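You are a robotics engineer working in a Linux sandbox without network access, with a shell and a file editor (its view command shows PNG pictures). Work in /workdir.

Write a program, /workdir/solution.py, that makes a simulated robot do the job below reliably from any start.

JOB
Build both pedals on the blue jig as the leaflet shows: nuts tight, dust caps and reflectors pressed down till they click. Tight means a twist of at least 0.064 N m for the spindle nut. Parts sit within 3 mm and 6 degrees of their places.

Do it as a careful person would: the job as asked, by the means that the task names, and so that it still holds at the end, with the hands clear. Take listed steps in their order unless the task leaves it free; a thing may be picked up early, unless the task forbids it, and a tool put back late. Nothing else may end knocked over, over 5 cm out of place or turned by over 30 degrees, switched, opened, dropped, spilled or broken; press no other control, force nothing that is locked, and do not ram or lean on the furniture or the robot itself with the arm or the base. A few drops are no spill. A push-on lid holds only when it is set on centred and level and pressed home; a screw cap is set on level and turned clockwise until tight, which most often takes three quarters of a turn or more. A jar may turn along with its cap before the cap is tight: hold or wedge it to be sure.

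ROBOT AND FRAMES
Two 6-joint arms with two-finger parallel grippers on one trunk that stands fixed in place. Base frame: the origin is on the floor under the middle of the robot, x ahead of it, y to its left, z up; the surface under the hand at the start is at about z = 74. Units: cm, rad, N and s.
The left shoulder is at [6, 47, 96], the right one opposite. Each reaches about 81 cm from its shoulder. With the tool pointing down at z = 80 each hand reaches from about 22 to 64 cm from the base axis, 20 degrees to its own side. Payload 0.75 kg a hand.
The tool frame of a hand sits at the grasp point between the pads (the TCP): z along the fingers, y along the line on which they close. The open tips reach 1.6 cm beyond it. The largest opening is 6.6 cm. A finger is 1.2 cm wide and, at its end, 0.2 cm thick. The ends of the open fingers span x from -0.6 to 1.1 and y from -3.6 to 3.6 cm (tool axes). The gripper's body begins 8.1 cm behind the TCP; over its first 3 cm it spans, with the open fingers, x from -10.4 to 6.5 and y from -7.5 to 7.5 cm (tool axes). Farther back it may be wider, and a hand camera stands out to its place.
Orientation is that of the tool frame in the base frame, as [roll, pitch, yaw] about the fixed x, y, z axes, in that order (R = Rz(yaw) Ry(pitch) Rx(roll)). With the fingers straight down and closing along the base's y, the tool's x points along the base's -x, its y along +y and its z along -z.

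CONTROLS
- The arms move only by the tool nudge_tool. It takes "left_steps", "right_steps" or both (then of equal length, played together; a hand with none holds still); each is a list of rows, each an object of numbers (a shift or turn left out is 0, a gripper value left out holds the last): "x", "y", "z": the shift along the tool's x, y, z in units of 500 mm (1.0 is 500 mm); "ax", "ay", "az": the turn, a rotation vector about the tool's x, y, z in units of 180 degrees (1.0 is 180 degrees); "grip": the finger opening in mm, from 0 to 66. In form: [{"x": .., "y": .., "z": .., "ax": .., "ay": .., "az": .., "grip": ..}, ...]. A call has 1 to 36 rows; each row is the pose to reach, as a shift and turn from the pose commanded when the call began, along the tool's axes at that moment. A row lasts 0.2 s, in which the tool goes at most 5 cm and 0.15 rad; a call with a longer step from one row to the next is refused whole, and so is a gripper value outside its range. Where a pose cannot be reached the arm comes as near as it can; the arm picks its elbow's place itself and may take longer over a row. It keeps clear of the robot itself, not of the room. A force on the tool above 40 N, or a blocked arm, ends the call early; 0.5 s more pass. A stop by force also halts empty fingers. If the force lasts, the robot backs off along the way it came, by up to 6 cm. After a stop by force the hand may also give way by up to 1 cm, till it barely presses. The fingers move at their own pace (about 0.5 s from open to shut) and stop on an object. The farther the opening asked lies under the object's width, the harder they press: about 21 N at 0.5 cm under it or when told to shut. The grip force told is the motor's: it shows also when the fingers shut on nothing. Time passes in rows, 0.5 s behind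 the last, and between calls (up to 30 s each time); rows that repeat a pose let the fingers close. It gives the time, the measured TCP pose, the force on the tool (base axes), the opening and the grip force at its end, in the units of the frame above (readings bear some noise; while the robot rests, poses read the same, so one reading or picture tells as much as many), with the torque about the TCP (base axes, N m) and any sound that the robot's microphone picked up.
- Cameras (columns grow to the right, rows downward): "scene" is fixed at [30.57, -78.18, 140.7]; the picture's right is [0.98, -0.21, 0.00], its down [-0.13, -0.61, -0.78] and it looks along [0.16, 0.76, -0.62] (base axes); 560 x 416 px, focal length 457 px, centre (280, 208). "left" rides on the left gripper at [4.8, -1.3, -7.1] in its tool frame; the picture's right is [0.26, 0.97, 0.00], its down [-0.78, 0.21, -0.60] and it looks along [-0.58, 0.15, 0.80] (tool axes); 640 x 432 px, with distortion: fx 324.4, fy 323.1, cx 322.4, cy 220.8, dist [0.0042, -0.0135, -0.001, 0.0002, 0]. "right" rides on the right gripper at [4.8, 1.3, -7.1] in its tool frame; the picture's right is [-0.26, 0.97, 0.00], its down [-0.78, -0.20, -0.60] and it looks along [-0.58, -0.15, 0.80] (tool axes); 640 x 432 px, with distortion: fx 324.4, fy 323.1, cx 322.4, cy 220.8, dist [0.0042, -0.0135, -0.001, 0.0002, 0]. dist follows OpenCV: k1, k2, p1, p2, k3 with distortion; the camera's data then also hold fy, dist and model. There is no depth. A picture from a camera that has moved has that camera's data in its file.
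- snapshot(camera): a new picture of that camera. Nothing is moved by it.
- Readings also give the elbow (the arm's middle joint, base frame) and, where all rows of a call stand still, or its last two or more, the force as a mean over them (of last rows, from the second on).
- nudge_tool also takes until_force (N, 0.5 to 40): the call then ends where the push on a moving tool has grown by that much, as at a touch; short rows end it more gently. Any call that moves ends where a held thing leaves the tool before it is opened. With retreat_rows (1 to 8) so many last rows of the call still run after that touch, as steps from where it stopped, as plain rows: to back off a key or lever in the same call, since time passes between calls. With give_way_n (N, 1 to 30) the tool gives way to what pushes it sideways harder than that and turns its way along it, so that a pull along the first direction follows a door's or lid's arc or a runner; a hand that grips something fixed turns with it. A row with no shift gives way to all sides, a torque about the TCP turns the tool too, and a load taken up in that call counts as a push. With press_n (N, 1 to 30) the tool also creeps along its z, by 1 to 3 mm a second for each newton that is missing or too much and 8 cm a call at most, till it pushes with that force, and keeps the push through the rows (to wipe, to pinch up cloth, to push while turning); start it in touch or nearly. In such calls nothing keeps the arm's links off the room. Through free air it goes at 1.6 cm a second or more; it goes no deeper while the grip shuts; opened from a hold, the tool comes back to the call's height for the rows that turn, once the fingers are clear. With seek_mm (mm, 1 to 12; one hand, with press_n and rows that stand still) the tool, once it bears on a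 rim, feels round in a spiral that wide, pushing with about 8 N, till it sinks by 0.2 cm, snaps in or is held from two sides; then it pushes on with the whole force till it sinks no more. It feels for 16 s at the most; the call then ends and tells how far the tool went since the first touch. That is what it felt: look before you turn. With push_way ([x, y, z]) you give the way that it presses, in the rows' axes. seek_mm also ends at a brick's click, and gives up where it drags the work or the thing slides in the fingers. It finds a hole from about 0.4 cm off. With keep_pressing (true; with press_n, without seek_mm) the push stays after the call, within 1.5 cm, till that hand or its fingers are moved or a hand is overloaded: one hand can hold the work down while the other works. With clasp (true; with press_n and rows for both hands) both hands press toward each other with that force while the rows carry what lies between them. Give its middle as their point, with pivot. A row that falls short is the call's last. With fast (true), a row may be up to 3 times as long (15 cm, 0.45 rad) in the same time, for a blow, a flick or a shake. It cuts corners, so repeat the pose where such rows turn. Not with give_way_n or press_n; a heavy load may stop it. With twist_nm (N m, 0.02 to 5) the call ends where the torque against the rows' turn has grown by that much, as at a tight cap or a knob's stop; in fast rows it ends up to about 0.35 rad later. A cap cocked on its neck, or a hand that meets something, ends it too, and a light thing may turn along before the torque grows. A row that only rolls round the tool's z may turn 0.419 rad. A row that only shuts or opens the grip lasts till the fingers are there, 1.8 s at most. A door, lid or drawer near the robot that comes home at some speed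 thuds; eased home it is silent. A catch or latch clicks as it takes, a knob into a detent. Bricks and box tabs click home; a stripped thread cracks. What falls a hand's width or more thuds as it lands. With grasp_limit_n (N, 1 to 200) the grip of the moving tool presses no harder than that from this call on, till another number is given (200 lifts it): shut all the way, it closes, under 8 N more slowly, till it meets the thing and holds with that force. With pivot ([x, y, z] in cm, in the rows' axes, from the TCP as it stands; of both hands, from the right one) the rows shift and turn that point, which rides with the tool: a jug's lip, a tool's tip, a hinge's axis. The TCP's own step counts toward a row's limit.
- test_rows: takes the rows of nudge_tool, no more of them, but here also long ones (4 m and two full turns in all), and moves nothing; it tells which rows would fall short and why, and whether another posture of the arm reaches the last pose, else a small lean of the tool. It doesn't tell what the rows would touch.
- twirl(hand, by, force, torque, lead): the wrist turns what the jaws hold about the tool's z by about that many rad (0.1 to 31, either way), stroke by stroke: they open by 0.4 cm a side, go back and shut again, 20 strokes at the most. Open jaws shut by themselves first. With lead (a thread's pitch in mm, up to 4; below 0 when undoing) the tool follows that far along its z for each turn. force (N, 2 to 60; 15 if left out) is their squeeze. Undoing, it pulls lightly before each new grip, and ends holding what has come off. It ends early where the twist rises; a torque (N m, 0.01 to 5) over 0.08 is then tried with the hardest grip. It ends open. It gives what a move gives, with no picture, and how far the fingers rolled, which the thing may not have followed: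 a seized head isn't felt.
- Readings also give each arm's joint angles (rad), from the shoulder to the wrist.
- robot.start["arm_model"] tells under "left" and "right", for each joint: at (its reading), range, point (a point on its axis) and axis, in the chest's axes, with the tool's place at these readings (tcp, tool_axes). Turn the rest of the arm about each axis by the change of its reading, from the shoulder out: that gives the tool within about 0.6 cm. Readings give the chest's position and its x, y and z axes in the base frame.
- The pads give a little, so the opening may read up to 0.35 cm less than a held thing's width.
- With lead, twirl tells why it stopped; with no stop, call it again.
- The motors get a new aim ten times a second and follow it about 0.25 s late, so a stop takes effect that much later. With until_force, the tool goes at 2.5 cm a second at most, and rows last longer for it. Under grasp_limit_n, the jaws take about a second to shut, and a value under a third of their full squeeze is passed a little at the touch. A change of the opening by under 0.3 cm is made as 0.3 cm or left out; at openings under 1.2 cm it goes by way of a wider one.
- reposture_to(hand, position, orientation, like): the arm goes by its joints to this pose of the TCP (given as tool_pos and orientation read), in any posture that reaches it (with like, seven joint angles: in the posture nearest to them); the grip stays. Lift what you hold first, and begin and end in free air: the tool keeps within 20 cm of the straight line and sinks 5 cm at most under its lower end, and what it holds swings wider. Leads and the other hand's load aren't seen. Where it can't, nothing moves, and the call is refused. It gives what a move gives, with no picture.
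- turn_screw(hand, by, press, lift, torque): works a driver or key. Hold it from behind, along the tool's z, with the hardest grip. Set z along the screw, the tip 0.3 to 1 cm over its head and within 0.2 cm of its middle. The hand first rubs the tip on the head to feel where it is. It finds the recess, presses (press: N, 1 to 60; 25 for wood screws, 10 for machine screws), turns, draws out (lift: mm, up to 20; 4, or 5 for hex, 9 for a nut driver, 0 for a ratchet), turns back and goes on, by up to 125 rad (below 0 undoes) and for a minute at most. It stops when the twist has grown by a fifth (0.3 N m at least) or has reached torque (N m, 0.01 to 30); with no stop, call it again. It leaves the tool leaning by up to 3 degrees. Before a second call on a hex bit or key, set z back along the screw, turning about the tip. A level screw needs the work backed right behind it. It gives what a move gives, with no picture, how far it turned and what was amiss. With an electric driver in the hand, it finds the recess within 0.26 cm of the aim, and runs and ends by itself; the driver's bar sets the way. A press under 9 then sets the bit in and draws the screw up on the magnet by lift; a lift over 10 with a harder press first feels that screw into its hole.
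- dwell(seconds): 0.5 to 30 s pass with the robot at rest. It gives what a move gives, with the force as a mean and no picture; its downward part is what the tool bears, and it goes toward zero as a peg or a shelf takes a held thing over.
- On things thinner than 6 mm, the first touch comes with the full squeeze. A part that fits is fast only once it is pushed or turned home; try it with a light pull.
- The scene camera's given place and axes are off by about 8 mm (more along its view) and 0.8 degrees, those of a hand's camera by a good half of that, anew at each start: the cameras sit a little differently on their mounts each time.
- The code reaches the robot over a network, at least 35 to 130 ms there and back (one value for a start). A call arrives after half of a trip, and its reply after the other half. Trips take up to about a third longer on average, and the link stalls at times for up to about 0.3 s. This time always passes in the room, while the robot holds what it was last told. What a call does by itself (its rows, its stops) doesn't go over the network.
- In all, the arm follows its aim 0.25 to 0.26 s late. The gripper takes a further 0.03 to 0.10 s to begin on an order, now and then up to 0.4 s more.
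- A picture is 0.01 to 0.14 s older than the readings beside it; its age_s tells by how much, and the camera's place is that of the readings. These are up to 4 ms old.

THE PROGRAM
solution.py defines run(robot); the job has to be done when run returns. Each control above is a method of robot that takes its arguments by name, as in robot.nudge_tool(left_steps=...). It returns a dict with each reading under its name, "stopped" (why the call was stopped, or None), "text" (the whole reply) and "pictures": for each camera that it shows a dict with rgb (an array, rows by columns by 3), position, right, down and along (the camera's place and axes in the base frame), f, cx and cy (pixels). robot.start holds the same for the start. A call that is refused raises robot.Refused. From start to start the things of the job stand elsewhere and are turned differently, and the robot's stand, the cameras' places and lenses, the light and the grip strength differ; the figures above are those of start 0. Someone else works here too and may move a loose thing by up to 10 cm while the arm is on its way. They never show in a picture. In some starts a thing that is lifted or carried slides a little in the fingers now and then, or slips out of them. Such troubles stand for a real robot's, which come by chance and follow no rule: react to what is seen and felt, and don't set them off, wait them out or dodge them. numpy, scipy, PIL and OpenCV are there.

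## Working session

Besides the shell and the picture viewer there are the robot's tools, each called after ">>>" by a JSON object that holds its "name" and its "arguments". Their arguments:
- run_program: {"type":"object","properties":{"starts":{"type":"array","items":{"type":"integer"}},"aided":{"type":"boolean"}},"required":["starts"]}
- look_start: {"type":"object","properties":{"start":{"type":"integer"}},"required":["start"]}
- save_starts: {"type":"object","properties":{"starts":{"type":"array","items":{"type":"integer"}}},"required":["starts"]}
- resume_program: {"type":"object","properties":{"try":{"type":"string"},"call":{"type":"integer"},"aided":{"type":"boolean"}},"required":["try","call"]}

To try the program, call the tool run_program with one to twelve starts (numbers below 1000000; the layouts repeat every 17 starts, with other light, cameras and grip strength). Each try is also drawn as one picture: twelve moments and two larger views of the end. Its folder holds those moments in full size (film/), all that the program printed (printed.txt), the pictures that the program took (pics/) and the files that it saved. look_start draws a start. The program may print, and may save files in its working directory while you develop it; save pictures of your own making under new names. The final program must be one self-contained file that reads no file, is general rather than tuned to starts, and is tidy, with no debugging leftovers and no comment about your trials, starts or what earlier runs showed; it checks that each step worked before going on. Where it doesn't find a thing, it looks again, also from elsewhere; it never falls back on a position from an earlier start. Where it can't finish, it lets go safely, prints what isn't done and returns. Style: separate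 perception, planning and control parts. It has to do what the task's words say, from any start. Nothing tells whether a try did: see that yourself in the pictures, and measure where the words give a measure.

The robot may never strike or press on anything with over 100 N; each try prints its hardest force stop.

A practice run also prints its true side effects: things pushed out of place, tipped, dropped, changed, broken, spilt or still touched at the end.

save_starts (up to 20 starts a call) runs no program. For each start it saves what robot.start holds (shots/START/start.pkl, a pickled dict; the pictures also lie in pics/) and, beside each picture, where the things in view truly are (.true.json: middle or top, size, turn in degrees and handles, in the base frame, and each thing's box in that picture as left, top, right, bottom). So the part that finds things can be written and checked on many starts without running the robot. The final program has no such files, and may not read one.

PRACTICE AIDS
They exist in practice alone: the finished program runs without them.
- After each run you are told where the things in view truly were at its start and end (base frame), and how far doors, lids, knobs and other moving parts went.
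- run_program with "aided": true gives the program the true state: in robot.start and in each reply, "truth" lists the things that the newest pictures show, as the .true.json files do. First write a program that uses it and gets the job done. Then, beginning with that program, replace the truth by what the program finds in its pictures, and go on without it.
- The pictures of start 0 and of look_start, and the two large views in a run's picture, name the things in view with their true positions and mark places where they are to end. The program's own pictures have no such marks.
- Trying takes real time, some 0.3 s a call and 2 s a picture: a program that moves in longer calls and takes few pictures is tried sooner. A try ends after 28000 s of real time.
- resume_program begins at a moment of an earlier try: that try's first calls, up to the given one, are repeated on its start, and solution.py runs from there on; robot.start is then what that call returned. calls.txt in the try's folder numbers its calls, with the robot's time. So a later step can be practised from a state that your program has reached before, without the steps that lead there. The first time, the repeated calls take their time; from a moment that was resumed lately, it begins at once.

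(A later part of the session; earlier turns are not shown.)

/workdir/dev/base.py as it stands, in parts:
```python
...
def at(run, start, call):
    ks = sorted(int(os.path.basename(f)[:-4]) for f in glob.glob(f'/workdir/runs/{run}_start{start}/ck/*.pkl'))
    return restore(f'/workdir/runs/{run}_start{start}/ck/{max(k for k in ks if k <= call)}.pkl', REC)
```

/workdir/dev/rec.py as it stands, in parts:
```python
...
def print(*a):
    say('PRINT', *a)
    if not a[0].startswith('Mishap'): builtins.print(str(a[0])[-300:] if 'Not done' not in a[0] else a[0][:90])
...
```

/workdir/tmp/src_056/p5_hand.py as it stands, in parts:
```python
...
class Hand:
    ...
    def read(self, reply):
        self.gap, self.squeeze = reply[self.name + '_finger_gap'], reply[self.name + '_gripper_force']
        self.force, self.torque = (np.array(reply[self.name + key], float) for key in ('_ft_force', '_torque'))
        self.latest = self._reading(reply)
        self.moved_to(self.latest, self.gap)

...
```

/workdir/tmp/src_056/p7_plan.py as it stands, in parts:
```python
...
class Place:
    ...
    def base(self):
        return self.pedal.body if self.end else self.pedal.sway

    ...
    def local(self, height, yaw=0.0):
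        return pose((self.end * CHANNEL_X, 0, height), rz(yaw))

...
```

View /workdir/tmp/a.png

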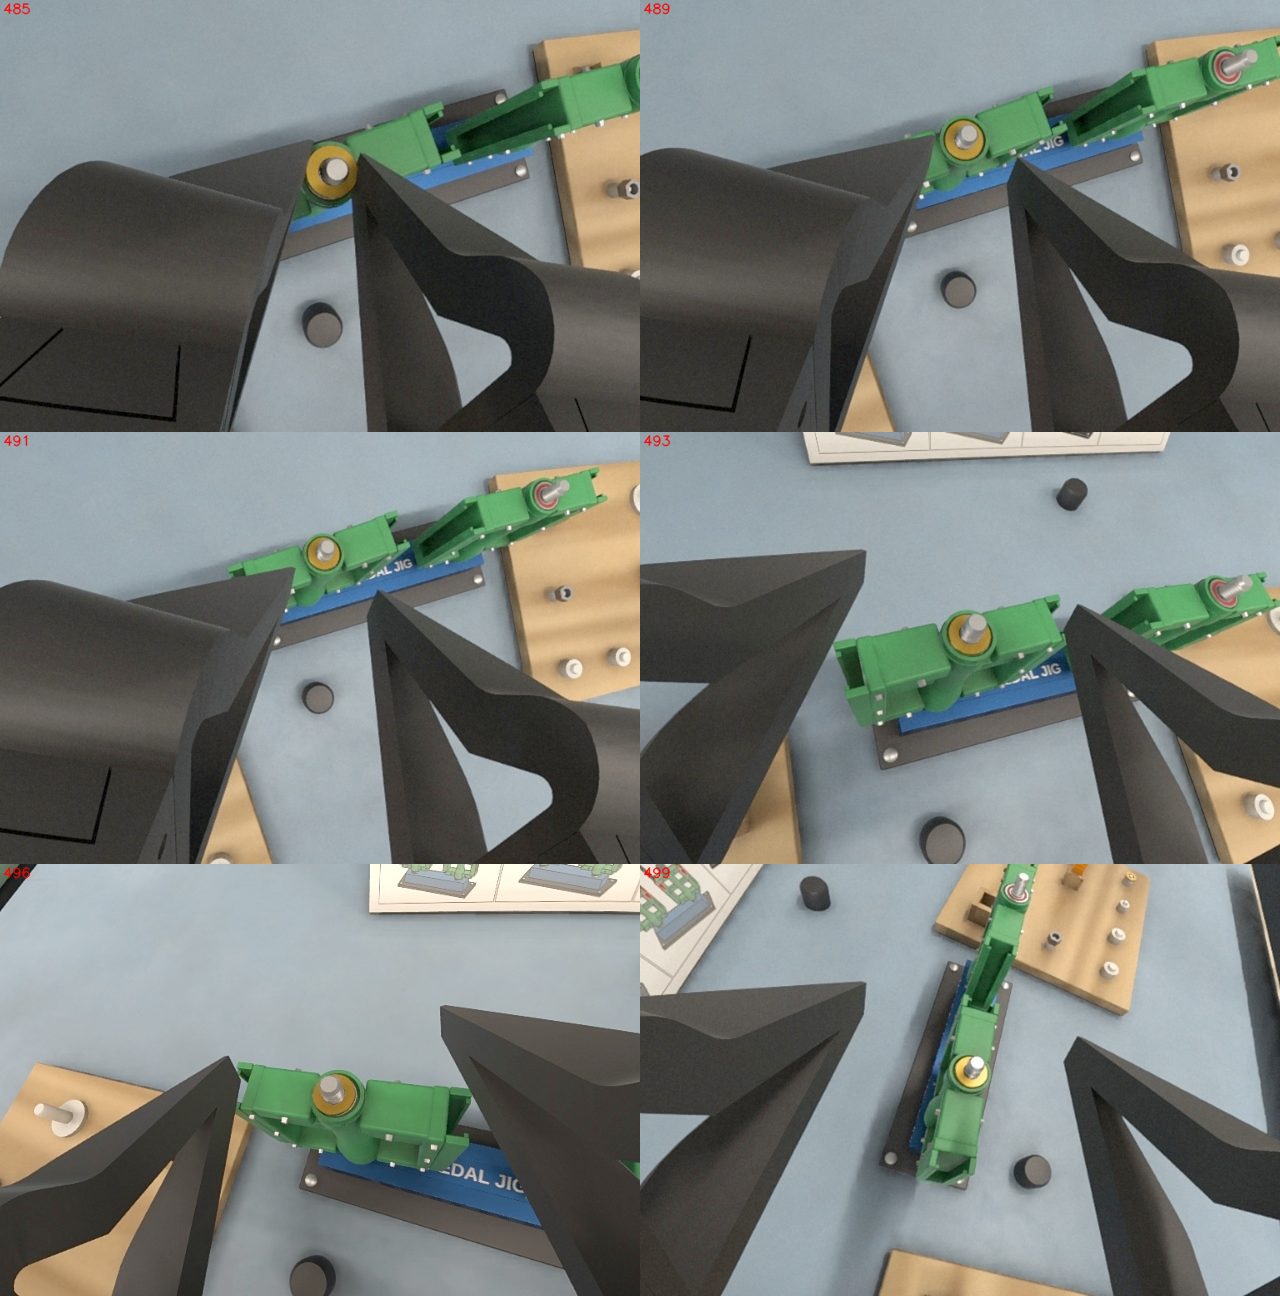

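```bash
cd /workdir; cat src/p6_scene.py
```

```text
# ======================================================================================
# Perception: finding the things
# ======================================================================================

PALETTE = ('table', 'wood', 'jig', 'green', 'orange', 'black', 'white')
TELLTALE = {'body': 'green', 'cap': 'black', 'seal': 'black'}
HEADED = ('spindle', 'body', 'cap', 'reflector')
BACKDROPS = {'table': 0.05, 'wood': 0.12, 'jig': 0.25, 'plate': 0.14, 'green': 0.2}
TOPS = {'tray': (0,), 'jig': (0, 1), 'body': (6, 15)}
TABLE_AREA = np.array([[22.0, -60.0], [92.0, 60.0]])
CELL = 0.4
FARTHEST = 74.0
SPINS = tuple(spread(0.003, [0.03, 0.03, degrees]) for degrees in (1.5, 6, 14))
SHOVES = (spread([0.5, 0.5, 0], [0, 0, 2]), spread([1.5, 1.5, 0], [0, 0, 6]))
LEVEL, LEANING = spread([0.4, 0.4, 0.04], [1, 1, 8]), spread(0.4, 8)

# A pose that a loose part may have, with its agreement with the views, the doubt about it and how likely it is in itself.
Guess = collections.namedtuple('Guess', 'agreement pose doubt favour')


class Mishap(Exception):
    """A step went wrong; the text says how."""


def grown(mask, pixels):
    return cv2.dilate(mask.astype(np.uint8), np.ones((2 * pixels + 1,) * 2, np.uint8)) > 0


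def table_grid(height):
    return np.stack(np.meshgrid(*(np.arange(low, high, CELL) for low, high in TABLE_AREA.T), [float(height)], indexing='ij'), -1)[:, :, 0]


def on_table(points):
    return np.all((points[..., :2] > TABLE_AREA[0]) & (points[..., :2] < TABLE_AREA[1]), axis=-1)


class HandView(View):
    """A picture by a hand's camera, with the colour class of each pixel and what the fingers leave free."""

    def __init__(self, picture, hand, things):
        super().__init__(picture, hand.camera, things + hand.fingers)
        self.hand, self.reading, self.gap = hand, camera_pose(picture) @ inverse(hand.mount), hand.gap
        self.recall()
        self.fit(hand.fingers)

    def recall(self, things=None):
        """Puts the hand back, in the belief, to where it took this picture, and takes up things found since."""
        self.hand.moved_to(self.reading, self.gap)
        if things is not None:
            self.things = things + self.hand.fingers
        return self

    def free(self):
        covered = sum(self.silhouette(finger.shape.solids, finger.pose) for finger in self.hand.fingers)
        return ~grown(covered, 8)

    def classes(self):
        """Each pixel's place in the palette; the table tells the light's colour."""
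        smooth = cv2.GaussianBlur(self.features, (0, 0), 0.8)
        table = self.free & (np.abs(smooth - NOMINAL[COLOUR_ID['table']]) < [0.45, 0.12, 0.17]).all(2)
        if table.mean() > 0.03:
            smooth -= (np.median(smooth[table], axis=0) - NOMINAL[COLOUR_ID['table']]) * [1, 0.6, 0.6]
        errors = [np.square(smooth - NOMINAL[COLOUR_ID[name]]) @ np.float32([0.3, 1, 1]) for name in PALETTE]
        return np.argmin(errors, axis=0).astype(np.uint8)

    def coloured(self, name):
        return self.free & (self.classes == PALETTE.index(name))

    def _backdrop(self):
        """The colour of the bare top that each pixel should show, or -1 where a known thing is in the way."""
        expected = np.where(on_table(self.on_level(np.indices(self.size).T, TABLE)), COLOUR_ID['table'], -1)
        solids = [(thing, k, thing.pose) for thing in self.things for k in range(len(thing.shape.solids))]
        for thing, k, place in sorted(solids, key=lambda one: apply(one[2], one[0].shape.solids[one[1]])[:, 2].max()):
            solid = thing.shape.solids[k]
            expected[self.silhouette([solid], place) > 0] = -1
            if k in TOPS.get(thing.name, ()):
                expected[self.silhouette([solid[solid[:, 2] == solid[:, 2].max()]], place) > 0] = thing.shape.colours[k]
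        return expected

    def evidence(self, kind):
        """Per pixel, from 1 where a part of a kind seems to show to -1 where a bare top does; 0 where that can't be told.
        A part with no colour of its own shows by differing from the top around it by more than that top varies."""
        expected, smooth = self._backdrop(), cv2.GaussianBlur(self.features, (0, 0), 1.0)
        result = np.zeros(expected.shape, np.float32)
        for name, variation in BACKDROPS.items():
            area = self.free & ~grown(expected != COLOUR_ID[name], 3)
            if kind in TELLTALE:
                stands_out = name != TELLTALE[kind] and (name, TELLTALE[kind]) != ('plate', 'black')
                result[area] = (2.0 * self.coloured(TELLTALE[kind])[area] - 1) * stands_out
            elif area.any():
                filled = np.where(area[..., None], self.rgb, np.median(self.rgb[area], axis=0).astype(np.uint8))
                change = (smooth - colour_features(cv2.medianBlur(filled, 51)))[area]
                change[:, 0] *= np.where(change[:, 0] > 0, 0.7, 0.3)
                result[area] = np.clip(2 * np.linalg.norm(change, axis=1) / variation - 2, -0.6, 1)
        return cv2.GaussianBlur(result, (0, 0), 1.0)

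    def washer_offset(self, top, nut):
        """How far a washer lies beside the point where its top belongs, by the brass that shows around the nut."""
        span = np.arange(-1.5, 1.51, 0.04)
        offsets = np.stack(np.meshgrid(span, span, [0.0], indexing='ij'), -1)[:, :, 0]
        votes = 2.0 * (self.coloured('wood') | self.coloured('orange')) - 1
        votes[grown(self.silhouette(nut.shape.solids, nut.pose), 1)] = 0
        radii = np.linalg.norm(offsets, axis=2)
        votes = cv2.remap(votes, self.pixels(top + offsets).astype(np.float32), None, cv2.INTER_LINEAR)
        scores = cv2.filter2D(votes, -1, 1.0 * (radii < WASHER_RADIUS), borderType=cv2.BORDER_CONSTANT) - 20 * radii
        return offsets[np.unravel_index(np.argmax(scores), scores.shape)]

    def shading_errors(self, spindle, rolls):
        """How badly each roll of a spindle explains the light across its shoulder: even on the flats, smooth elsewhere."""
        eye, across = apply(inverse(spindle.pose), self.camera.position), np.linspace(-0.93, 0.93, 60)
        angles = math.atan2(eye[1], eye[0]) + np.arcsin(across)
        points = np.array([[SHOULDER_RADIUS * rz(angle)[:, 0] + z * EZ for angle in angles] for z in np.linspace(1.4, 1.75, 12)])
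        pixels = self.pixels(apply(spindle.pose, points)).astype(np.float32)
        light, errors = cv2.remap(self.features, pixels, None, cv2.INTER_LINEAR).mean(0), []
        for roll in rolls:
            flats = [np.clip(0.5 + (np.cos(angles - roll) * end - math.cos(HALF_FLAT)) / 0.05, 0, 1) for end in (1, -1)]
            terms = np.column_stack([*flats, np.vander(across, 5) * (1 - sum(flats))[:, None]])
            errors.append(np.sum((light - terms @ np.linalg.lstsq(terms, light, rcond=1e-4)[0]) ** 2))
        return np.log(np.array(errors) + 1e-4)


class Hunt:
    """Searches the evidence of some views for the poses of a part, within some way of a point, that agree with it best."""

    def __init__(self, scene, part, views, near, within):
        self.shape, self.ways, self.rng = part.shape, RESTS[part.name] + LANDINGS[part.name], np.random.default_rng(0)
        self.maps = [(view, view.recall(scene.things).camera.pose, view.evidence(part.name)) for view in views]
        self.points = self.rng.permutation(part.shape.surface(part.shape.radius / 8)[len(part.shape.points):])[:70] - part.shape.middle
        self.faces = 2 / np.ptp(part.shape.points, axis=0) / np.sum(1 / np.ptp(part.shape.points, axis=0))
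        self.grid = table_grid(max(near[2], TABLE))
        self.grid[..., 2] = scene.level_at(self.grid.reshape(-1, 3)).reshape(self.grid.shape[:2])
        self.beyond = (np.linalg.norm((self.grid - near)[..., :2], axis=2) > within) | (self.grid[..., 0] > FARTHEST)

    def _levels(self, points):
        cells = np.clip(np.round((points[..., :2] - TABLE_AREA[0]) / CELL), 0, np.subtract(self.grid.shape[:2], 1)).astype(int)
        return self.grid[cells[..., 0], cells[..., 1], 2]

    def _evidence(self, points):
        """For each view that may show some rows of points, its place and its evidence at them."""
        middle = points.mean((0, 1))
        for view, camera, evidence in self.maps:
            if np.ptp(points[..., 1]) > 60 or view.inside(view.project(apply(inverse(camera), middle)), -120):
                pixels = view.project(apply(inverse(camera), points)).astype(np.float32)
                yield camera[:3, 3], cv2.remap(evidence, pixels, None, cv2.INTER_LINEAR)

    def agreement(self, middles, axes):
        """How much evidence each of many poses covers, less a toll for sinking into a top or hovering over it."""
        points = middles[:, None] + self.points @ axes.transpose(0, 2, 1)
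        heights = np.sort(points[..., 2] - self._levels(points), axis=1)
        toll = np.maximum(-heights[:, 2] - 0.1, 0) * 0.3 + np.maximum(heights[:, 0] - 0.2, 0) * 0.06
        return sum(evidence.mean(1) * (np.abs(np.einsum('ij,ijk->ik', unit(middles - eye), axes)) @ self.faces)
                   for eye, evidence in self._evidence(points)) - toll

    def _seeds(self):
        """The points on or over the tops where the views agree most that something is."""
        layers = np.array([self.grid + share * self.shape.radius * EZ for share in (0.1, 0.4, 1)])
        values = np.array([cv2.blur(sum(evidence for _, evidence in self._evidence(layer)), (2, 2)) for layer in layers])
        values[:, self.beyond] = 0
        for _ in range(8):
            best = np.unravel_index(np.argmax(values), values.shape)
            if values[best] < 0.25:
                return
            yield layers[best]
            values[np.linalg.norm((layers - layers[best])[..., :2], axis=3) < max(self.shape.radius * 0.7, 2)] = 0

    def _evolve(self, middles, axes, level):
        """Improves poses by ever smaller random changes, on their level or in all ways, and gives the best."""
        for size in (1, 1, 0.7, 0.5, 0.35, 0.25, 0.15):
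            scores = self.agreement(middles, axes)
            best = np.argsort(-scores)[:10][np.arange(240) % 10]
            shifts, turns = self.rng.normal(size=(2, 240, 3)) * size * (np.arange(240) >= 10)[:, None]
            shifts, turns = (shifts * [1, 1, 0], turns * EZ) if level else (shifts, turns)
            middles = middles[best] + shifts * (0.3 + 0.1 * self.shape.radius)
            axes = Rotation.from_rotvec(turns * 0.25).as_matrix() @ axes[best]
        return Guess(scores.max(), pose(middles[0] - axes[0] @ self.shape.middle, axes[0]), *((LEVEL, 0) if level else (LEANING, -0.08)))

    def guesses(self):
        """The poses that agree best, the best first."""
        found = []
        for seed, way in itertools.product(self._seeds(), self.ways):
            axes = Rotation.from_rotvec(np.outer(self.rng.uniform(0, 2 * math.pi, 600), EZ)).as_matrix() @ way
            middles = seed - np.einsum('ijk,ik->ij', axes, self.rng.choice(self.points, 600))
            middles[:, 2] = self._levels(middles) + apply(resting(self.shape, way, 0 * EZ), self.shape.middle)[2]
            found.append(self._evolve(middles, axes, True))
            if self._levels(middles).max() > TABLE or self._levels(seed + 2 * self.shape.radius * unit(middles - seed)).max() > TABLE:
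                found.append(self._evolve(middles, axes, False))
        return sorted((guess for guess in found if guess.agreement > 0.1), key=lambda guess: -guess.agreement)

    def leads(self):
        """The best poses at a few separate spots."""
        leads = []
        for guess in self.guesses():
            if all(np.linalg.norm(apply(guess.pose - lead, self.shape.middle)[:2]) > self.shape.radius + 2 for lead in leads):
                leads.append(guess.pose)
        return leads[:3]


def best_patch(views, colour, level, patch, rim, yaws, allowed=lambda places: True):
    """The pose on the table at which a patch of a colour, with other colours in a rim round it, fits the views best.
    Patch and rim are rectangles given by two corners."""
    grid = table_grid(level)
    votes, seen = np.zeros(grid.shape[:2]), np.zeros(grid.shape[:2])
    for view in views:
        pixels = view.recall().pixels(grid).astype(np.float32)
        visible, coloured = (cv2.remap(mask.astype(np.uint8), pixels, None, cv2.INTER_NEAREST)
                             for mask in (view.free, view.coloured(colour)))
        votes, seen = votes + 2.0 * coloured - visible, seen + visible
    span = np.arange(-62, 63) * CELL
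    best = (-np.inf, None)
    for yaw in yaws:
        local = np.stack(np.meshgrid(span, span, indexing='ij'), -1) @ rz(yaw)[:2, :2]
        inner, outer = (np.all((local > corners[0]) & (local < corners[1]), axis=2) for corners in (patch, rim))
        score = cv2.filter2D(votes / (seen + 0.5), -1, 2.0 * inner - outer, borderType=cv2.BORDER_CONSTANT)
        place = np.unravel_index(np.argmax(np.where(allowed(grid), score, -np.inf)), score.shape)
        best = max(best, (score[place] / outer.sum(), pose(grid[place], rz(yaw))), key=lambda pair: pair[0])
    return best


class Part(Thing):
    """A part of a pedal. Its state is 'lost', 'free', 'held' or 'built'; a held one has a holder and a grasp.
    Most have a home on a tray. Failures are the tool's poses at which it could not be taken."""

    def __init__(self, belief, kind):
        super().__init__(belief, kind, SHAPES[kind], None, pose(), spread(0, 0))
        self.state, self.holder, self.grasp = 'lost', None, None
        self.tray, self.home, self.failures = None, None, []

    @property
    def centre(self):
        return apply(self.pose, self.shape.middle)

    @property
    def top(self):
        return apply(self.pose, self.shape.points[:, 2].max() * EZ)

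    def lose(self):
        self.attach(None)
        self.state, self.holder = 'lost', None


class Pedal:
    """One socket of the jig. A spindle rocks in it under a push, so all that is built rides on a frame that may sway."""

    def __init__(self, jig, side):
        self.side, self.body = side, None
        self.seat = Frame(jig.belief, jig, pose((0, side * SOCKET_Y, SOCKET_FLOOR)), spread(0.03, [0.4, 0.4, 0]))
        self.sway = Frame(jig.belief, self.seat, pose(), spread(0, 0))

    def rock(self, degrees, rise=0.0):
        """Expects the spindle upright and seated, give or take an angle and a height."""
        self.sway.reset(self.seat, pose(), spread([degrees / 60, degrees / 60, degrees / 30 + rise], [degrees, degrees, 0]))

    @property
    def yaw(self):
        """The body's turn against the jig's own axes; in line with the jig it is a quarter turn."""
        return math.atan2(self.body.local[1, 0], self.body.local[0, 0])


class Scene:
    """The hands, the fixed things and the parts, as far as they are known."""

    def __init__(self, robot):
        self.robot, self.belief = robot, Belief()
        self.hands = [Hand(self.belief, name, robot.start) for name in ('left', 'right')]
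        self.jig = Thing(self.belief, 'jig', jig_shape(), None, pose(), spread(0, 0))
        self.leaflet = Thing(self.belief, 'leaflet', leaflet_shape(), None, pose(), spread(0, 0))
        self.trays = {side: Thing(self.belief, 'tray', tray_shape(side), None, pose(), spread(0, 0)) for side in (1, -1)}
        self.kits = {side: [Part(self.belief, name.strip(' 12')) for name in (*TRAY_PLACES, 'body', 'cap')] for side in (1, -1)}
        self.parts = self.kits[1] + self.kits[-1]
        self.pedals = {side: Pedal(self.jig, side) for side in (1, -1)}
        self.fixed = []

    @property
    def floor(self):
        """The height over which only known things stand."""
        return TABLE if self.fixed else TABLE + 16

    @property
    def things(self):
        return self.fixed + [part for part in self.parts if part.state != 'lost']

    def other(self, hand):
        return self.hands[1 - self.hands.index(hand)]

    def view(self, hand):
        return HandView(self.robot.snapshot(camera=hand.name)['pictures'][hand.name], hand, self.things + self.other(hand).fingers)

    @contextlib.contextmanager
    def recalling(self):
        """Lets older views be used, and afterwards puts the hands back where they are."""
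        yield
        for hand in self.hands:
            hand.moved_to(hand.latest, hand.gap)

    @contextlib.contextmanager
    def imagining(self, moves):
        """Lets parts stand elsewhere for a while; each move is a part, a parent frame and a pose in it."""
        before = [(part, part.parent, part.local) for part, _, _ in moves]
        for part, parent, local in moves:
            part.parent, part.local = parent, local
        try:
            yield
        finally:
            for part, parent, local in before:
                part.parent, part.local = parent, local

    def group(self, base):
        """A fixed thing with the parts that stand in it."""
        def root(frame):
            return root(frame.parent) if frame.parent else frame
        return [thing for thing in self.things if root(thing) is base]

    def anchor(self, view, skip=()):
        """Fits the jig and the trays with what they hold, which also tells where the hand is. A tray may have been shoved."""
        supports = []
        for base in (self.jig, *self.trays.values()):
            supports.append((view.fit([thing for thing in self.group(base) if thing not in skip]), view.count))
            if base is not self.jig and supports[-1][0] < 0.25 and view.count > 150:
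                view.track(base, SHOVES, pose(apply(base.pose, base.shape.middle)), 0.65)
        return sum(support * count for support, count in supports) / (sum(count for _, count in supports) + 1)

    def lay_out(self, views):
        """Finds the jig, the trays with their parts and the leaflet in views from above; tells whether it did."""
        rough = spread([1.0, 1.0, 0.01], [0.01, 0.01, 3])
        score, place = best_patch(views, 'jig', TABLE + JIG_TOP, ((-1.8, -9.2), (1.8, 9.2)), ((-4, -12), (4, 12)),
                                  np.arange(-88, 90, 4) * DEG)
        self.jig.reset(None, shifted(place, -JIG_TOP * EZ), rough)
        for side, tray in self.trays.items():
            found, place = best_patch(views, 'wood', TABLE + TRAY_HEIGHT, ((-11.5, -12.5), (11.5, 12.5)), ((-14, -15), (14, 15)),
                                      np.arange(-45, 46, 3) * DEG, lambda at: side * (at[..., 1] - self.jig.position[1]) > 5)
            tray.reset(None, place @ pose(-tray.shape.centres[0] * [1, 1, 0]), rough)
            score = min(score, found)
            for part, at in zip(self.kits[side], TRAY_PLACES.values()):
                yaw = {'nut': 30, 'reflector': 90}.get(part.name, 0) * DEG
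                doubt = spread(0.03, 0.3) if part.name == 'reflector' else spread([0.06, 0.06, 0.02], [0.5, 0.5, 2])
                part.reset(tray, pose(np.multiply(at, [1, side, 1]), rz(yaw)), doubt)
                part.state, part.tray, part.home = 'free', tray, part.local
        if score < 0.15:
            return False
        self.fixed = [self.jig, *self.trays.values()]
        views = sorted(views, key=lambda view: -np.sum(view.coloured('wood')) - 4 * np.sum(view.coloured('jig')))
        supports = [self.anchor(view.recall(self.things)) for view in views]
        _, place = best_patch(views, 'white', TABLE, ((0, -21), (5, 21)), ((-3, -23), (5, 23)), np.arange(-30, 31, 3) * DEG,
                              lambda at: at[..., 0] > self.jig.position[0] + 5)
        self.leaflet.reset(None, place, rough)
        self.fixed.append(self.leaflet)
        for view in views:
            view.recall(self.things).fit([self.leaflet])
        return np.median(supports) > 0.5

    def level_at(self, points):
        """The height of the table, tray, jig or pedal's top on which a part at each point would lie."""
        levels = np.full(len(points), TABLE)
        for thing in (*self.trays.values(), self.jig, *(pedal.body for pedal in self.pedals.values() if pedal.body)):
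            local = apply(inverse(thing.pose), points)
            for corners in (thing.shape.solids[k] for k in TOPS[thing.name]):
                low, high = corners.min(0), corners.max(0)
                over = np.all((local > low)[:, :2] & (local < high)[:, :2], axis=1) & (local[:, 2] > high[2] - JIG_TOP - 0.5)
                levels[over] = thing.position[2] + high[2]
        return levels

    def _fit_guess(self, part, guess, views):
        """Fits a guess to the views that show most of it; gives the mean support and how like the part it looks."""
        part.reset(None, guess.pose, guess.doubt)
        areas = [np.sum(view.recall().silhouette(part.shape.solids, guess.pose) & view.free) for view in views]
        fits = [(view.recall(self.things + [part]).fit([part], 0.3), view.count, view.likeness(part, self.belief.zero()))
                for view in (views[k] for k in np.argsort(areas)[::-1][:3] if areas[k] > 0.15 * max(areas))]
        supports, counts, likenesses = np.reshape(fits, (-1, 3)).T
        return np.array([supports, likenesses]) @ counts / max(counts.sum(), 1) * (counts.sum() >= 14)

    def spot(self, part, views, near=np.zeros(3), within=np.inf):
        """Looks for a loose part as it lay last, in its holder and among what the views leave unexplained.
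        Tells whether it was found. One view alone tells little of depth, so there the last pose is favoured.
        A part that is alike at both ends is taken to face up, or else toward the robot."""
        def merit(guess):
            with self.belief.trying():
                support, likeness = self._fit_guess(part, guess, views)
                agreement = hunt.agreement(part.centre[None], part.pose[None, :3, :3])[0]
            return (support + 0.6 * likeness + 0.6 * agreement / scale + guess.favour) * (support > 0.5)

        last, part.state = part.pose, 'lost'
        hunt = Hunt(self, part, views, near, within)
        guesses = hunt.guesses()
        scale = max([0.5] + [guess.agreement for guess in guesses])
        guesses = [guess for guess in guesses[:7] if guess.agreement > 0.4 * scale]
        if on_table(last[:3, 3]) and last[2, 3] < self.level_at(last[None, :3, 3])[0] + 6:
            guesses.append(Guess(0, last, LEVEL, 0.15 * (len(views) == 1)))
        guesses += [guess._replace(pose=flipped(part.shape, guess.pose)) for guess in guesses if part.name in HEADED]
        if part.tray and np.linalg.norm(((home := part.tray.pose @ part.home)[:3, 3] - near)[:2]) < within:
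            guesses.append(Guess(0, home, LEVEL, 0))
        merits = [merit(guess) for guess in guesses]
        if max(merits, default=0) <= 0:
            return False
        self._fit_guess(part, guesses[np.argmax(merits)], views)
        if part.name not in HEADED and part.axis @ (EZ - EX / 2) < 0:
            part.local = part.local @ pose(2 * part.shape.middle, INVERTED)
        if part.name == 'spindle':
            self.find_flats(part, views)
        part.state = 'free'
        return True

    @staticmethod
    def find_flats(spindle, views):
        """Rolls a spindle about its axis to where some views show its flats."""
        rolls = np.arange(-90, 90, 2) * DEG
        errors = sum(view.recall().shading_errors(spindle, rolls) for view in views)
        spindle.local = spindle.local @ pose(axes=rz(rolls[np.argmin(errors + 0.01 * np.abs(rolls))]))

    @staticmethod
    def confirms(view, part):
        """Whether a view shows a part where it is thought to be, by its edges and its colours.
        The collar under a seal has the same edges and mirrors dark things, so a seal has to show more clearly."""
        return view.fit([part]) * view.presence(part) > (0.6 if part.name == 'seal' else 0.22)

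    def follow_spin(self, view, body):
        """Fits a body that may have turned on its spindle. If it has turned far, the green in the view tells how far."""
        def overlap(by):
            covered = (view.silhouette(body.shape.solids, body.pose @ pose(axes=rz(by))) > 0) & clear
            return 2 * np.sum(covered & view.coloured('green')) - np.sum(covered)

        if view.track(body, SPINS, body.pose, 0.55) < 0.55:
            before, clear = body.local, view.free.copy()
            for other in self.things:
                if other.name == 'body' and other is not body:
                    clear &= view.silhouette(other.shape.solids, other.pose) == 0
            body.local = before @ pose(axes=rz(max(np.arange(-90, 90, 5) * DEG, key=overlap)))
            if view.track(body, SPINS[1:], body.pose, 0.55) < 0.55:
                body.local = before

    def check_loose(self, view, skip):
        """Gives up the places of loose parts that should show in a view and don't: they have been moved."""
        for part in self.parts:
            if part.state == 'free' and part.parent is None and part is not skip and part.name in TELLTALE:
                if view.fit([part]) < 0.3 and view.count > 45:
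                    part.lose()
```

```bash
cd /workdir; cat src/p4_view.py
```

```text
# ======================================================================================
# Perception: fitting the models to a picture
# ======================================================================================

class Outline:
    """Points along the edges that a thing should show, with the colour step expected across each."""

    def __init__(self, thing, points, normals, steps, creases):
        self.thing, self.points, self.normals, self.steps, self.creases = thing, points, normals, steps, creases
        self.targets = self.strengths = self.residuals = np.zeros(len(points))

    def support(self):
        """The share of the outline that the picture bears out."""
        weights = np.where(self.creases, 0.3, 1.0)
        found = np.minimum(2 * self.strengths, 1) * (np.abs(self.residuals) < 1.5)
        return float(weights @ found / (weights.sum() + 3))


class View:
    """One picture, the frame of the camera that took it and the things that may show in it."""

    def __init__(self, picture, camera, things):
        self.rgb, self.camera, self.things, self.belief = picture['rgb'], camera, things, camera.belief
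        self.focal = np.array([picture['f'], picture.get('fy', picture['f'])])
        self.centre = np.array([picture['cx'], picture['cy']])
        self.dist = np.array(picture.get('dist', np.zeros(5)), float)
        self.size = np.array(self.rgb.shape[1::-1])
        self.features = colour_features(self.rgb)
        self.count = 0

    def _distort(self, flat):
        k1, k2, p1, p2, k3 = self.dist
        x, y = flat[..., 0], flat[..., 1]
        r2 = np.minimum(x * x + y * y, 2.5)
        tangent = np.stack([2 * p1 * x * y + p2 * (r2 + 2 * x * x), p1 * (r2 + 2 * y * y) + 2 * p2 * x * y], -1)
        return flat * (1 + r2 * (k1 + r2 * (k2 + r2 * k3)))[..., None] + tangent

    def project(self, local):
        """Pixels of points given in the camera's frame."""
        return self._distort(local[..., :2] / np.maximum(local[..., 2:], 0.5)) * self.focal + self.centre

    def rays(self, pixels):
        """Unit rays in the camera's frame through pixels."""
        seen = flat = (pixels - self.centre) / self.focal
        for _ in range(2):
            flat = flat + seen - self._distort(flat)
        return unit(np.concatenate([flat, np.ones_like(flat[..., :1])], -1))

    def pixels(self, points):
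        """Pixels of points given in the base frame."""
        return self.project(apply(inverse(self.camera.pose), points))

    def inside(self, pixels, margin=3):
        return np.all((pixels > margin) & (pixels < self.size - 1 - margin), axis=-1)

    def on_level(self, pixels, height):
        """Where the rays through pixels meet a level plane."""
        camera = self.camera.pose
        rays = self.rays(np.asarray(pixels, float)) @ camera[:3, :3].T
        return camera[:3, 3] + rays * ((height - camera[2, 3]) / np.minimum(rays[..., 2:], -1e-3))

    def cast(self, pixels, delta, without=None):
        """Depth, thing (-1 for none), solid, face and colour that the models show at pixels."""
        rays, camera = self.rays(pixels), self.camera.placed(delta)[0]
        depth, hits = np.full(len(rays), np.inf), np.full((4, len(rays)), -1)
        hits[3] = COLOUR_ID['table']
        for k, thing in enumerate(self.things):
            eye = inverse(thing.placed(delta)[0]) @ camera
            reach, solid, face = thing.shape.cast(eye[:3, 3], rays @ eye[:3, :3].T)
            nearer = (reach < depth) & (thing is not without)
            depth[nearer] = reach[nearer]
            hits[:, nearer] = np.stack([np.full(len(rays), k), solid, face, thing.shape.colours[solid]])[:, nearer]
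        return (depth, *hits)

    def silhouette(self, solids, place, mask=None):
        """A mask of the pixels that solids cover at a pose."""
        mask = np.zeros(self.rgb.shape[:2], np.uint8) if mask is None else mask
        local = inverse(self.camera.pose) @ place
        for points in solids:
            seen = apply(local, points)
            if seen[:, 2].max() > 1:
                corners = np.round(16 * self.project(seen).clip(-4000, 4000)).astype(np.int32)
                cv2.fillConvexPoly(mask, cv2.convexHull(corners), 1, shift=4)
        return mask

    def _edge_points(self, thing, camera, delta, spacing):
        """Evenly spaced points on a thing's edges within the picture, with their solids and normals."""
        shape, local = thing.shape, inverse(camera) @ thing.placed(delta)[0]
        edges = shape.visible_edges(inverse(local)[:3, 3])
        ends = shape.points[shape.ends[edges]]
        lengths = np.linalg.norm(np.diff(self.project(apply(local, ends)), axis=1)[:, 0], axis=1).clip(1e-6, 900)
        total = np.concatenate([[0], np.cumsum(lengths)])
        marks = np.arange(spacing / 2, total[-1], spacing)
        edge = np.searchsorted(total, marks) - 1
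        share = ((marks - total[edge]) / lengths[edge])[:, None]
        points = ends[edge, 0] * (1 - share) + ends[edge, 1] * share
        seen = apply(local, points)
        pixels = self.project(seen)
        tangents = unit(self.project(apply(local, points + 0.01 * unit(ends[edge, 1] - ends[edge, 0]))) - pixels)
        keep = self.inside(pixels) & (seen[:, 2] > 2)
        return [a[keep] for a in (points, pixels, tangents[:, ::-1] * [1, -1], np.linalg.norm(seen, axis=1),
                                  shape.owners[edges[edge]])]

    def outlines(self, things, delta, spacing=3.0):
        """The outlines of things as the camera should see them, without their hidden stretches."""
        camera = self.camera.placed(delta)[0]
        parts = [self._edge_points(thing, camera, delta, spacing) for thing in things]
        points, pixels, normals, depths, solids = map(np.concatenate, zip(*parts))
        owners = np.repeat([self.things.index(thing) for thing in things], [len(part[0]) for part in parts])
        probes = pixels + np.array([-0.5, 0.5, -1.6, 1.6])[:, None, None] * normals
        reach, thing, solid, face, colour = (a.reshape(4, -1) for a in self.cast(probes.reshape(-1, 2), delta))
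        own = ((thing == owners) & (solid == solids) & (np.abs(reach - depths) < 0.03 * depths))[:2]
        covered = (reach[:2] < depths - 0.03 * depths).any(0)
        crease = colour[2] == colour[3]
        broken = (np.abs(np.minimum(reach[0], 999) - np.minimum(reach[1], 999)) > 0.3) | (own.all(0) & (face[0] != face[1]))
        usable = own.any(0) & ~covered & (colour[:2] == colour[2:]).all(0)
        usable &= ~crease | (broken & np.isin(colour[2], CREASED))
        outward, steps = np.where(own[0], 1.0, -1.0)[:, None], NOMINAL[colour[3]] - NOMINAL[colour[2]]
        crease |= np.isin(colour[2:], GLINTING).any(0) | (np.linalg.norm(steps, axis=1) < 0.15)
        steps = np.where(crease[:, None], [0.2, 0, 0], steps * outward)
        chosen = [(one, usable & (owners == self.things.index(one))) for one in things]
        return [Outline(one, points[k], (normals * outward)[k], steps[k], crease[k]) for one, k in chosen if k.sum() >= 5]

    @functools.lru_cache(maxsize=5)
    def _slopes(self, scale):
        """Colour steps to the right and downward, blurred to a scale."""
        blurred = cv2.GaussianBlur(self.features, (0, 0), scale) * (2.5 * math.hypot(scale, 1.2) / 8)
        return cv2.Sobel(blurred, -1, 1, 0), cv2.Sobel(blurred, -1, 0, 1)

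    def _response(self, outline, pixels, scale):
        """How well the colour steps at pixels (points by trials by 2) match those of the outline.
        Where the hue changes as it should, shade may make either side the brighter one."""
        where = np.ascontiguousarray(pixels, np.float32)
        right, down = (cv2.remap(s, where, None, cv2.INTER_LINEAR) for s in self._slopes(scale))
        normals, size = outline.normals[:, None, None].astype(np.float32), np.linalg.norm(outline.steps, axis=1)[:, None]
        across = right * normals[..., 0] + down * normals[..., 1]
        along = np.einsum('ijk,ik->ij', across, (outline.steps / size).astype(np.float32))
        hue = np.linalg.norm(outline.steps[:, 1:], axis=1, keepdims=True) + 1e-6
        tint = np.einsum('ijk,ik->ij', across[..., 1:], (outline.steps[:, 1:] / hue).astype(np.float32))
        shaded = np.hypot(tint, across[..., 0]) * np.clip(tint / (0.3 * hue), 0, 1) * (hue > 0.2)
        along = np.where(outline.creases[:, None], np.linalg.norm(across, axis=2), np.maximum(along, shaded))
        purity = along ** 2 / (np.sum(right ** 2 + down ** 2, axis=2) + 4e-4)
        return along, np.minimum(along / (0.6 * size), 1) * purity

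    def _motion(self, outline, delta):
        """The outline's pixels, their change with a twist of the thing, and that twist per row."""
        (camera, carried), (place, jacobian) = self.camera.placed(delta), outline.thing.placed(delta)
        points = apply(place, outline.points)
        x, y, z = (local := apply(inverse(camera), points)).T
        slope = np.array([[1 / z, 0 * z, -x / z ** 2], [0 * z, 1 / z, -y / z ** 2]]).transpose(2, 0, 1)
        slope = slope * self.focal[:, None] @ camera[:3, :3].T
        return self.project(local), np.concatenate([slope, np.cross(points[:, None], slope)], 2), jacobian - carried

    def _match(self, outline, delta, reach):
        """Looks along each normal for the nearest edge of the right colours."""
        pixels = self._motion(outline, delta)[0]
        offsets = np.arange(-reach - 1, reach + 1.1, 0.5)
        along, score = self._response(outline, pixels[:, None] + offsets[:, None] * outline.normals[:, None], 0.8)
        peaks = (along[:, 2:-2] >= along[:, 1:-3]) & (along[:, 2:-2] > along[:, 3:-1])
        best = np.argmax(score[:, 2:-2] * peaks * np.exp(-(offsets[2:-2] / reach) ** 2), axis=1) + 2
        rows = np.arange(len(best))
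        before, peak, after = (along[rows, best + k] for k in (-2, 0, 2))
        fine = np.clip((before - after) / np.minimum(2 * (before - 2 * peak + after), -1e-6), -0.5, 0.5)
        outline.targets = np.sum(pixels * outline.normals, axis=1) + offsets[best] + fine
        outline.strengths = score[rows, best] * peaks[rows, best - 2]

    def _step(self, outlines, delta, tolerance):
        """One robust Gauss-Newton step; each outline may be a little wider or larger than its model."""
        information, pull = np.zeros_like(self.belief.cov), np.zeros_like(delta)
        for outline in outlines:
            pixels, motion, twist = self._motion(outline, delta)
            outline.residuals = outline.targets - np.sum(pixels * outline.normals, axis=1)
            weights = outline.strengths * np.where(outline.creases, 0.4, 1) / (1 + (outline.residuals / tolerance) ** 2) ** 2
            weights = weights / (0.6 ** 2 * (1 + weights.sum() / 40))
            growth = np.sum((pixels - pixels.mean(0)) * outline.normals, axis=1) * 0.025 / outline.thing.shape.radius
            rows = np.column_stack([np.einsum('ij,ijk->ik', outline.normals, motion), outline.residuals,
                                    np.full(len(weights), 0.4), growth])
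            sums = rows.T @ (rows * weights[:, None])
            sums = sums[:7, :7] - sums[:7, 7:] @ np.linalg.solve(sums[7:, 7:] + np.eye(2), sums[7:, :7])
            information += twist.T @ sums[:6, :6] @ twist
            pull += twist.T @ sums[:6, 6]
        cov = self.belief.cov
        return np.linalg.solve(np.eye(len(delta)) + cov @ information, cov @ (pull + information @ delta)), information

    def _search(self, outlines, rng):
        """Tries many poses that the belief allows, from coarse to fine, and returns the best."""
        zero = self.belief.zero()
        values, vectors = np.linalg.eigh(self.belief.cov)
        root = vectors * np.sqrt(np.maximum(values, 0))
        every = max(1, sum(len(o.points) for o in outlines) // 200)
        few = [Outline(o.thing, *(a[::every] for a in (o.points, o.normals, o.steps, o.creases))) for o in outlines]
        starts, motions = zip(*[(p, m @ (t @ root)) for p, m, t in (self._motion(o, zero) for o in few)])
        stacked = np.concatenate(motions).reshape(-1, len(zero))
        _, sizes, modes = np.linalg.svd(stacked / math.sqrt(len(stacked) / 2), full_matrices=False)
        modes, sizes = modes[:7], sizes[:7]
        best, width = np.zeros((1, len(sizes))), 1.4 * sizes[0]
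        while width > 1.5:
            scale = float(2 ** np.clip(round(math.log2(width / 4)), 0, 3))
            trials = best[rng.integers(len(best), size=700)]
            trials[1:] += rng.normal(size=(699, len(sizes))) * np.minimum(width / np.maximum(sizes, 1e-6), 1.2)
            score = -0.003 * np.sum(trials ** 2, axis=1) * sum(len(o.points) for o in few)
            for outline, start, motion in zip(few, starts, motions):
                pixels = start[:, None] + (motion @ modes.T @ trials.T).transpose(0, 2, 1)
                score += np.where(outline.creases, 0.3, 1) @ self._response(outline, pixels, scale)[1]
            best, width = trials[np.argsort(-score)[:8]], width / 2.2
        return root @ modes.T @ best[0]

    def match(self, things, seed=0):
        """How well things can be made to fit, with that change of the belief and its information."""
        delta, information = self.belief.zero(), np.zeros_like(self.belief.cov)
        outlines = self.outlines(things, delta) if things else []
        if outlines:
            delta = self._search(outlines, np.random.default_rng(seed))
            for passes in (((7, 4.0), (5, 2.5)), ((4, 1.8), (3, 1.3), (2, 1.0))):
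                outlines = self.outlines(things, delta)
                for reach, tolerance in passes:
                    for outline in outlines:
                        self._match(outline, delta, reach)
                    for _ in range(2):
                        delta, information = self._step(outlines, delta, tolerance)
        counts = [len(outline.points) for outline in outlines]
        self.count = sum(counts)
        return np.dot(counts, [outline.support() for outline in outlines]) / max(self.count, 1), delta, information

    def fit(self, things, least=0.45):
        """Fits things together and, if the picture bears them out, takes the fit into the belief."""
        support, delta, information = self.match(things)
        if support >= least:
            self.belief.commit(delta, information)
        return support

    def track(self, thing, doubts, about=None, least=0.45):
        """Fits a thing that may have moved, allowing for the least of some doubts that gives a good fit."""
        before, best = self.belief.cov, (-np.inf,)
        for k, doubt in enumerate(doubts):
            self.belief.cov = before.copy()
            thing.loosen(doubt, about)
            support, delta, information = self.match([thing])
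            if support - 0.05 * k > best[0]:
                best = support - 0.05 * k, support, delta, information, self.belief.cov
            if support > 0.72:
                break
        _, support, delta, information, cov = best
        self.belief.cov = cov if support >= least else before
        if support >= least:
            self.belief.commit(delta, information)
        return support

    def _inner_pixels(self, thing, place):
        pixels = np.argwhere(cv2.erode(self.silhouette(thing.shape.solids, place), np.ones((3, 3), np.uint8)))
        return pixels[::len(pixels) // 600 + 1]

    def likeness(self, thing, delta):
        """How well the light and shade within a thing agree with its model, lit from above."""
        place = self.camera.pose @ inverse(self.camera.placed(delta)[0]) @ thing.placed(delta)[0]
        pixels = self._inner_pixels(thing, place)
        _, owner, solid, face, colour = self.cast(pixels[:, ::-1].astype(float), delta)
        own = owner == self.things.index(thing)
        if own.sum() < 20:
            return 0.0
        upward = np.array([thing.shape.planes[s][f, :3] for s, f in zip(solid[own], face[own])]) @ place[2, :3]
        errors = self.features[(*pixels[own].T, 0)] - NOMINAL[colour[own], 0] - 0.17 * upward
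        return math.exp(-np.mean(np.abs(errors - np.median(errors))) / 0.07)

    def presence(self, thing):
        """The share of a thing's pixels whose colour is more like its own than like that of what lies behind it.
        It is about a half where the colours don't tell."""
        pixels, weights = self._inner_pixels(thing, thing.pose), np.array([0.2, 1, 1])
        front, behind = (self.cast(pixels[:, ::-1].astype(float), self.belief.zero(), without)[4] for without in (None, thing))
        seen, telling = self.features[(*pixels.T,)], np.square(NOMINAL[front] - NOMINAL[behind]) @ weights > 0.2 ** 2
        nearer = np.square(seen - NOMINAL[front]) @ weights < np.square(seen - NOMINAL[behind]) @ weights
        return (np.sum(nearer & telling) + 8) / (np.sum(telling) + 16)
```

```bash
cd /workdir; cat dev/base.py; ls runs/056_start195/ck | sort -n | tr '\n' ' '; grep -n "FITS" -A16 src/p7_plan.py | sed -n 1,40p; grep -n "^class Place" -A50 src/p7_plan.py
```

```text
import sys, os, pickle, glob, time
os.makedirs('/workdir/tmp/base', exist_ok=True); os.chdir('/workdir/tmp/base')
exec(compile(''.join(open(f).read() for f in sorted(glob.glob('/workdir/src/p*.py'))) + open('/workdir/dev/rec.py').read(), 'all.py', 'exec'))
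from builtins import print
class _R:
    class Refused(Exception): pass
    start = None
REC = Recorder(_R())
def at(run, start, call):
    ks = sorted(int(os.path.basename(f)[:-4]) for f in glob.glob(f'/workdir/runs/{run}_start{start}/ck/*.pkl'))
    return restore(f'/workdir/runs/{run}_start{start}/ck/{max(k for k in ks if k <= call)}.pkl', REC)
27.pkl 60.pkl 104.pkl 143.pkl 181.pkl 227.pkl 266.pkl 326.pkl 375.pkl 414.pkl 449.pkl 491.pkl 754.pkl 833.pkl 857.pkl 933.pkl 1021.pkl 1101.pkl 1367.pkl 1408.pkl 74:FITS = {
75-    'spindle': Fit(1.9, 0.45, 0.05, 0.0, 0.3, 35, 4),
76-    'seal': Fit(SPINDLE_LENGTH, 4.0, 2.9, 2.35, 0.4, 33, 4),
77-    'inner bearing': Fit(SPINDLE_LENGTH, 4.2, 3.15, 2.65, 0.4, 33, 4),
78-    'body': Fit(SPINDLE_LENGTH, 2.98, 2.7, 2.65, 0.4, 36, 1),
79-    'outer bearing': Fit(SPINDLE_LENGTH, 12.3, 11.85, 10.97, 0.15, -33, 12),
80-    'washer': Fit(SPINDLE_LENGTH, 12.3, 11.95, 11.45, 0.15, -33, 12),
81-    'nut': Fit(SPINDLE_LENGTH, 12.75, 11.9, 12.45, 0.1, -33, 12),
82-    'cap': Fit(SPINDLE_LENGTH, 11.36, 10.9, 11.25, 0.1, -33, 3),
83-    'reflector': Fit(FRAME_TOP, 6.6, 6.0, 2.6, 0.35, 33, 30)}
84-
85-# The parts that click: the height of their foot once they have, and the hardest push to give them.
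86-Snap = collections.namedtuple('Snap', 'home force')
87-SNAPS = {'cap': Snap(11.1, 56), 'reflector': Snap(2.4, 40)}
88-
89-
90-class Place:
--
94:        self.pedal, self.kind, self.part, self.end, self.fit = pedal, kind, part, end, FITS[kind]
95-        self.yaws = np.arange(0, {'body': 180, 'nut': 60}.get(kind, 1), 10) * DEG
96-        self.clicked, self.wrench, self.done = False, None, False
97-
98-    def __str__(self):
99-        return f"the {'left' if self.pedal.side > 0 else 'right'} pedal's {self.kind}"
100-
101-    @property
102-    def base(self):
103-        return self.pedal.body if self.end else self.pedal.sway
104-
105-    @property
106-    def outward(self):
107-        """The way in which a reflector's channel is open; nothing for other places."""
108-        return self.end * self.base.pose[:3, 0]
109-
110-    def local(self, height, yaw=0.0):
90:class Place:
91-    """Where a part of a kind belongs on a pedal; reflectors have one at each end of the body."""
92-
93-    def __init__(self, pedal, kind, part, end=0):
94-        self.pedal, self.kind, self.part, self.end, self.fit = pedal, kind, part, end, FITS[kind]
95-        self.yaws = np.arange(0, {'body': 180, 'nut': 60}.get(kind, 1), 10) * DEG
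96-        self.clicked, self.wrench, self.done = False, None, False
97-
98-    def __str__(self):
99-        return f"the {'left' if self.pedal.side > 0 else 'right'} pedal's {self.kind}"
100-
101-    @property
102-    def base(self):
103-        return self.pedal.body if self.end else self.pedal.sway
104-
105-    @property
106-    def outward(self):
107-        """The way in which a reflector's channel is open; nothing for other places."""
108-        return self.end * self.base.pose[:3, 0]
109-
110-    def local(self, height, yaw=0.0):
111-        return pose((self.end * CHANNEL_X, 0, height), rz(yaw))
112-
113-    def pose(self, height, yaw=0.0):
114-        return self.base.pose @ self.local(height, yaw)
115-
116-    def yaw_of(self, part_pose):
117-        return math.atan2(*(inverse(self.base.pose) @ part_pose)[1::-1, 0])
118-
119-    def take(self, yaw):
120-        """From now on the part is expected at rest in this place."""
121-        doubt = spread(0.01, [0.1, 0.1, 0]) if self.kind == 'spindle' else spread([0.03, 0.03, 0.06], [0.4, 0.4, 3])
122-        self.part.reset(self.base, self.local(SNAPS[self.kind].home if self.clicked else self.fit.seat, yaw), doubt)
123-        self.part.state = 'built'
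124-
125-
126-# ======================================================================================
127-# Planning: reach, room and ways
128-# ======================================================================================
129-
130-def gripper_points(side):
131-    """Points on the gripper's bar, housing and cameras, in the tool's frame."""
132-    def prism(half, corners):
133-        return np.array([(x, y, z) for y in (-half, half) for x, z in corners], float), 'black'
134-
135-    return Shape([box((-3.2, 2.9), 7.6, (-11.1, -8.1), 'black'), box(3, 4, (-23, -11.1), 'black'),
136-                  prism(2.3, ((-10.5, -9.4), (-6.4, -11.3), (-11.7, -12), (-7.6, -13.9))),
137-                  prism(2, ((-7, -11.5), (-7.6, -13.9), (-2.5, -11.5), (-2.5, -15))),
138-                  box((3.9, 6.5), (-1.3 * side - 1.2, -1.3 * side + 1.2), (-9.3, -6.7), 'black')]).surface(1.1)
139-
140-
```

```bash
cd /workdir; cat > tmp/q1.py <<'EOF'
exec(open('/workdir/dev/base.py').read())
for s in range(190, 202):
    out = []
    ks = sorted(int(os.path.basename(f)[:-4]) for f in glob.glob(f'/workdir/runs/056_start{s}/ck/*.pkl'))
    for k in ks:
        job = at('056', s, k)
        out.append('/'.join('%.2f' % p.body.local[2, 3] if p.body else '-' for p in job.scene.pedals.values()))
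    print(s, ' '.join(o for o in out if o != '-/-'))
EOF
OMP_NUM_THREADS=1 python tmp/q1.py
```

```text
190 2.66/- 2.66/2.72 2.67/2.67 2.67/2.66 2.67/2.65 2.67/2.65 2.64/2.63 2.63/2.62 2.63/2.61 2.64/2.62 2.64/2.61 2.65/2.62 2.65/2.61 2.65/2.61
191 2.66/- 2.65/2.62 2.65/2.58 2.65/2.59 2.65/2.58 2.64/2.58 2.65/2.58 2.64/2.58 2.64/2.57 2.65/2.58 2.63/2.57 2.63/2.57 2.63/2.57 2.62/2.56
192 2.65/- 2.63/2.64 2.59/2.62 2.60/2.63 2.60/2.63 2.60/2.63 2.56/2.64 2.55/2.65 2.56/2.64 2.57/2.64 2.57/2.63 2.57/2.63 2.56/2.65 2.56/2.64
193 2.72/- 2.69/2.73 2.68/2.71 2.68/2.70 2.68/2.70 2.68/2.69 2.67/2.68 2.66/2.68 2.65/2.66 2.63/2.66 2.64/2.66 2.66/2.66 2.67/2.68 2.67/2.68
194 2.74/- 2.66/2.77 2.65/2.70 2.66/2.71 2.65/2.72 2.66/2.72 2.64/2.70 2.61/2.68 2.63/2.68 2.62/2.68 2.62/2.68 2.63/2.67 2.63/2.68 2.62/2.66
195 2.74/- 2.72/2.71 2.72/2.68 2.72/2.67 2.73/2.69 2.69/2.64 2.69/2.64 2.69/2.64 2.69/2.64 2.69/2.64 2.69/2.64 2.69/2.63 2.69/2.62
196 2.67/- 2.64/2.66 2.64/2.66 2.66/2.65 2.66/2.66 2.67/2.66 2.70/2.66 2.70/2.66 2.71/2.65 2.70/2.66 2.71/2.66 2.71/2.66 2.69/2.66 2.69/2.68
197 2.66/- 2.67/2.72 2.66/2.71 2.67/2.70 2.67/2.69 2.67/2.69 2.66/2.67 2.66/2.66 2.67/2.66 2.66/2.66 2.66/2.66 2.65/2.66 2.66/2.65 2.65/2.64
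198 2.73/- 2.66/2.74 2.65/2.68 2.65/2.66 2.65/2.66 2.64/2.65 2.62/2.64 2.59/2.62 2.60/2.62 2.61/2.62 2.61/2.62 2.62/2.62 2.61/2.62 2.61/2.62
199 2.78/- 2.74/2.65 2.74/2.66 2.74/2.64 2.73/2.64 2.74/2.64 2.72/2.62 2.69/2.63 2.69/2.61 2.69/2.62 2.69/2.61 2.70/2.61 2.68/2.63 2.69/2.64
200 2.71/- 2.68/2.68 2.67/2.68 2.68/2.68 2.67/2.67 2.68/2.68 2.65/2.68 2.63/2.66 2.63/2.64 2.63/2.65 2.63/2.64 2.62/2.63 2.60/2.64 2.59/2.63
201 2.65/- 2.60/2.69 2.59/2.66 2.60/2.63 2.60/2.62 2.60/2.62 2.62/2.61 2.60/2.58 2.62/2.57 2.62/2.58 2.61/2.58 2.62/2.58 2.61/2.57 2.61/2.58
```

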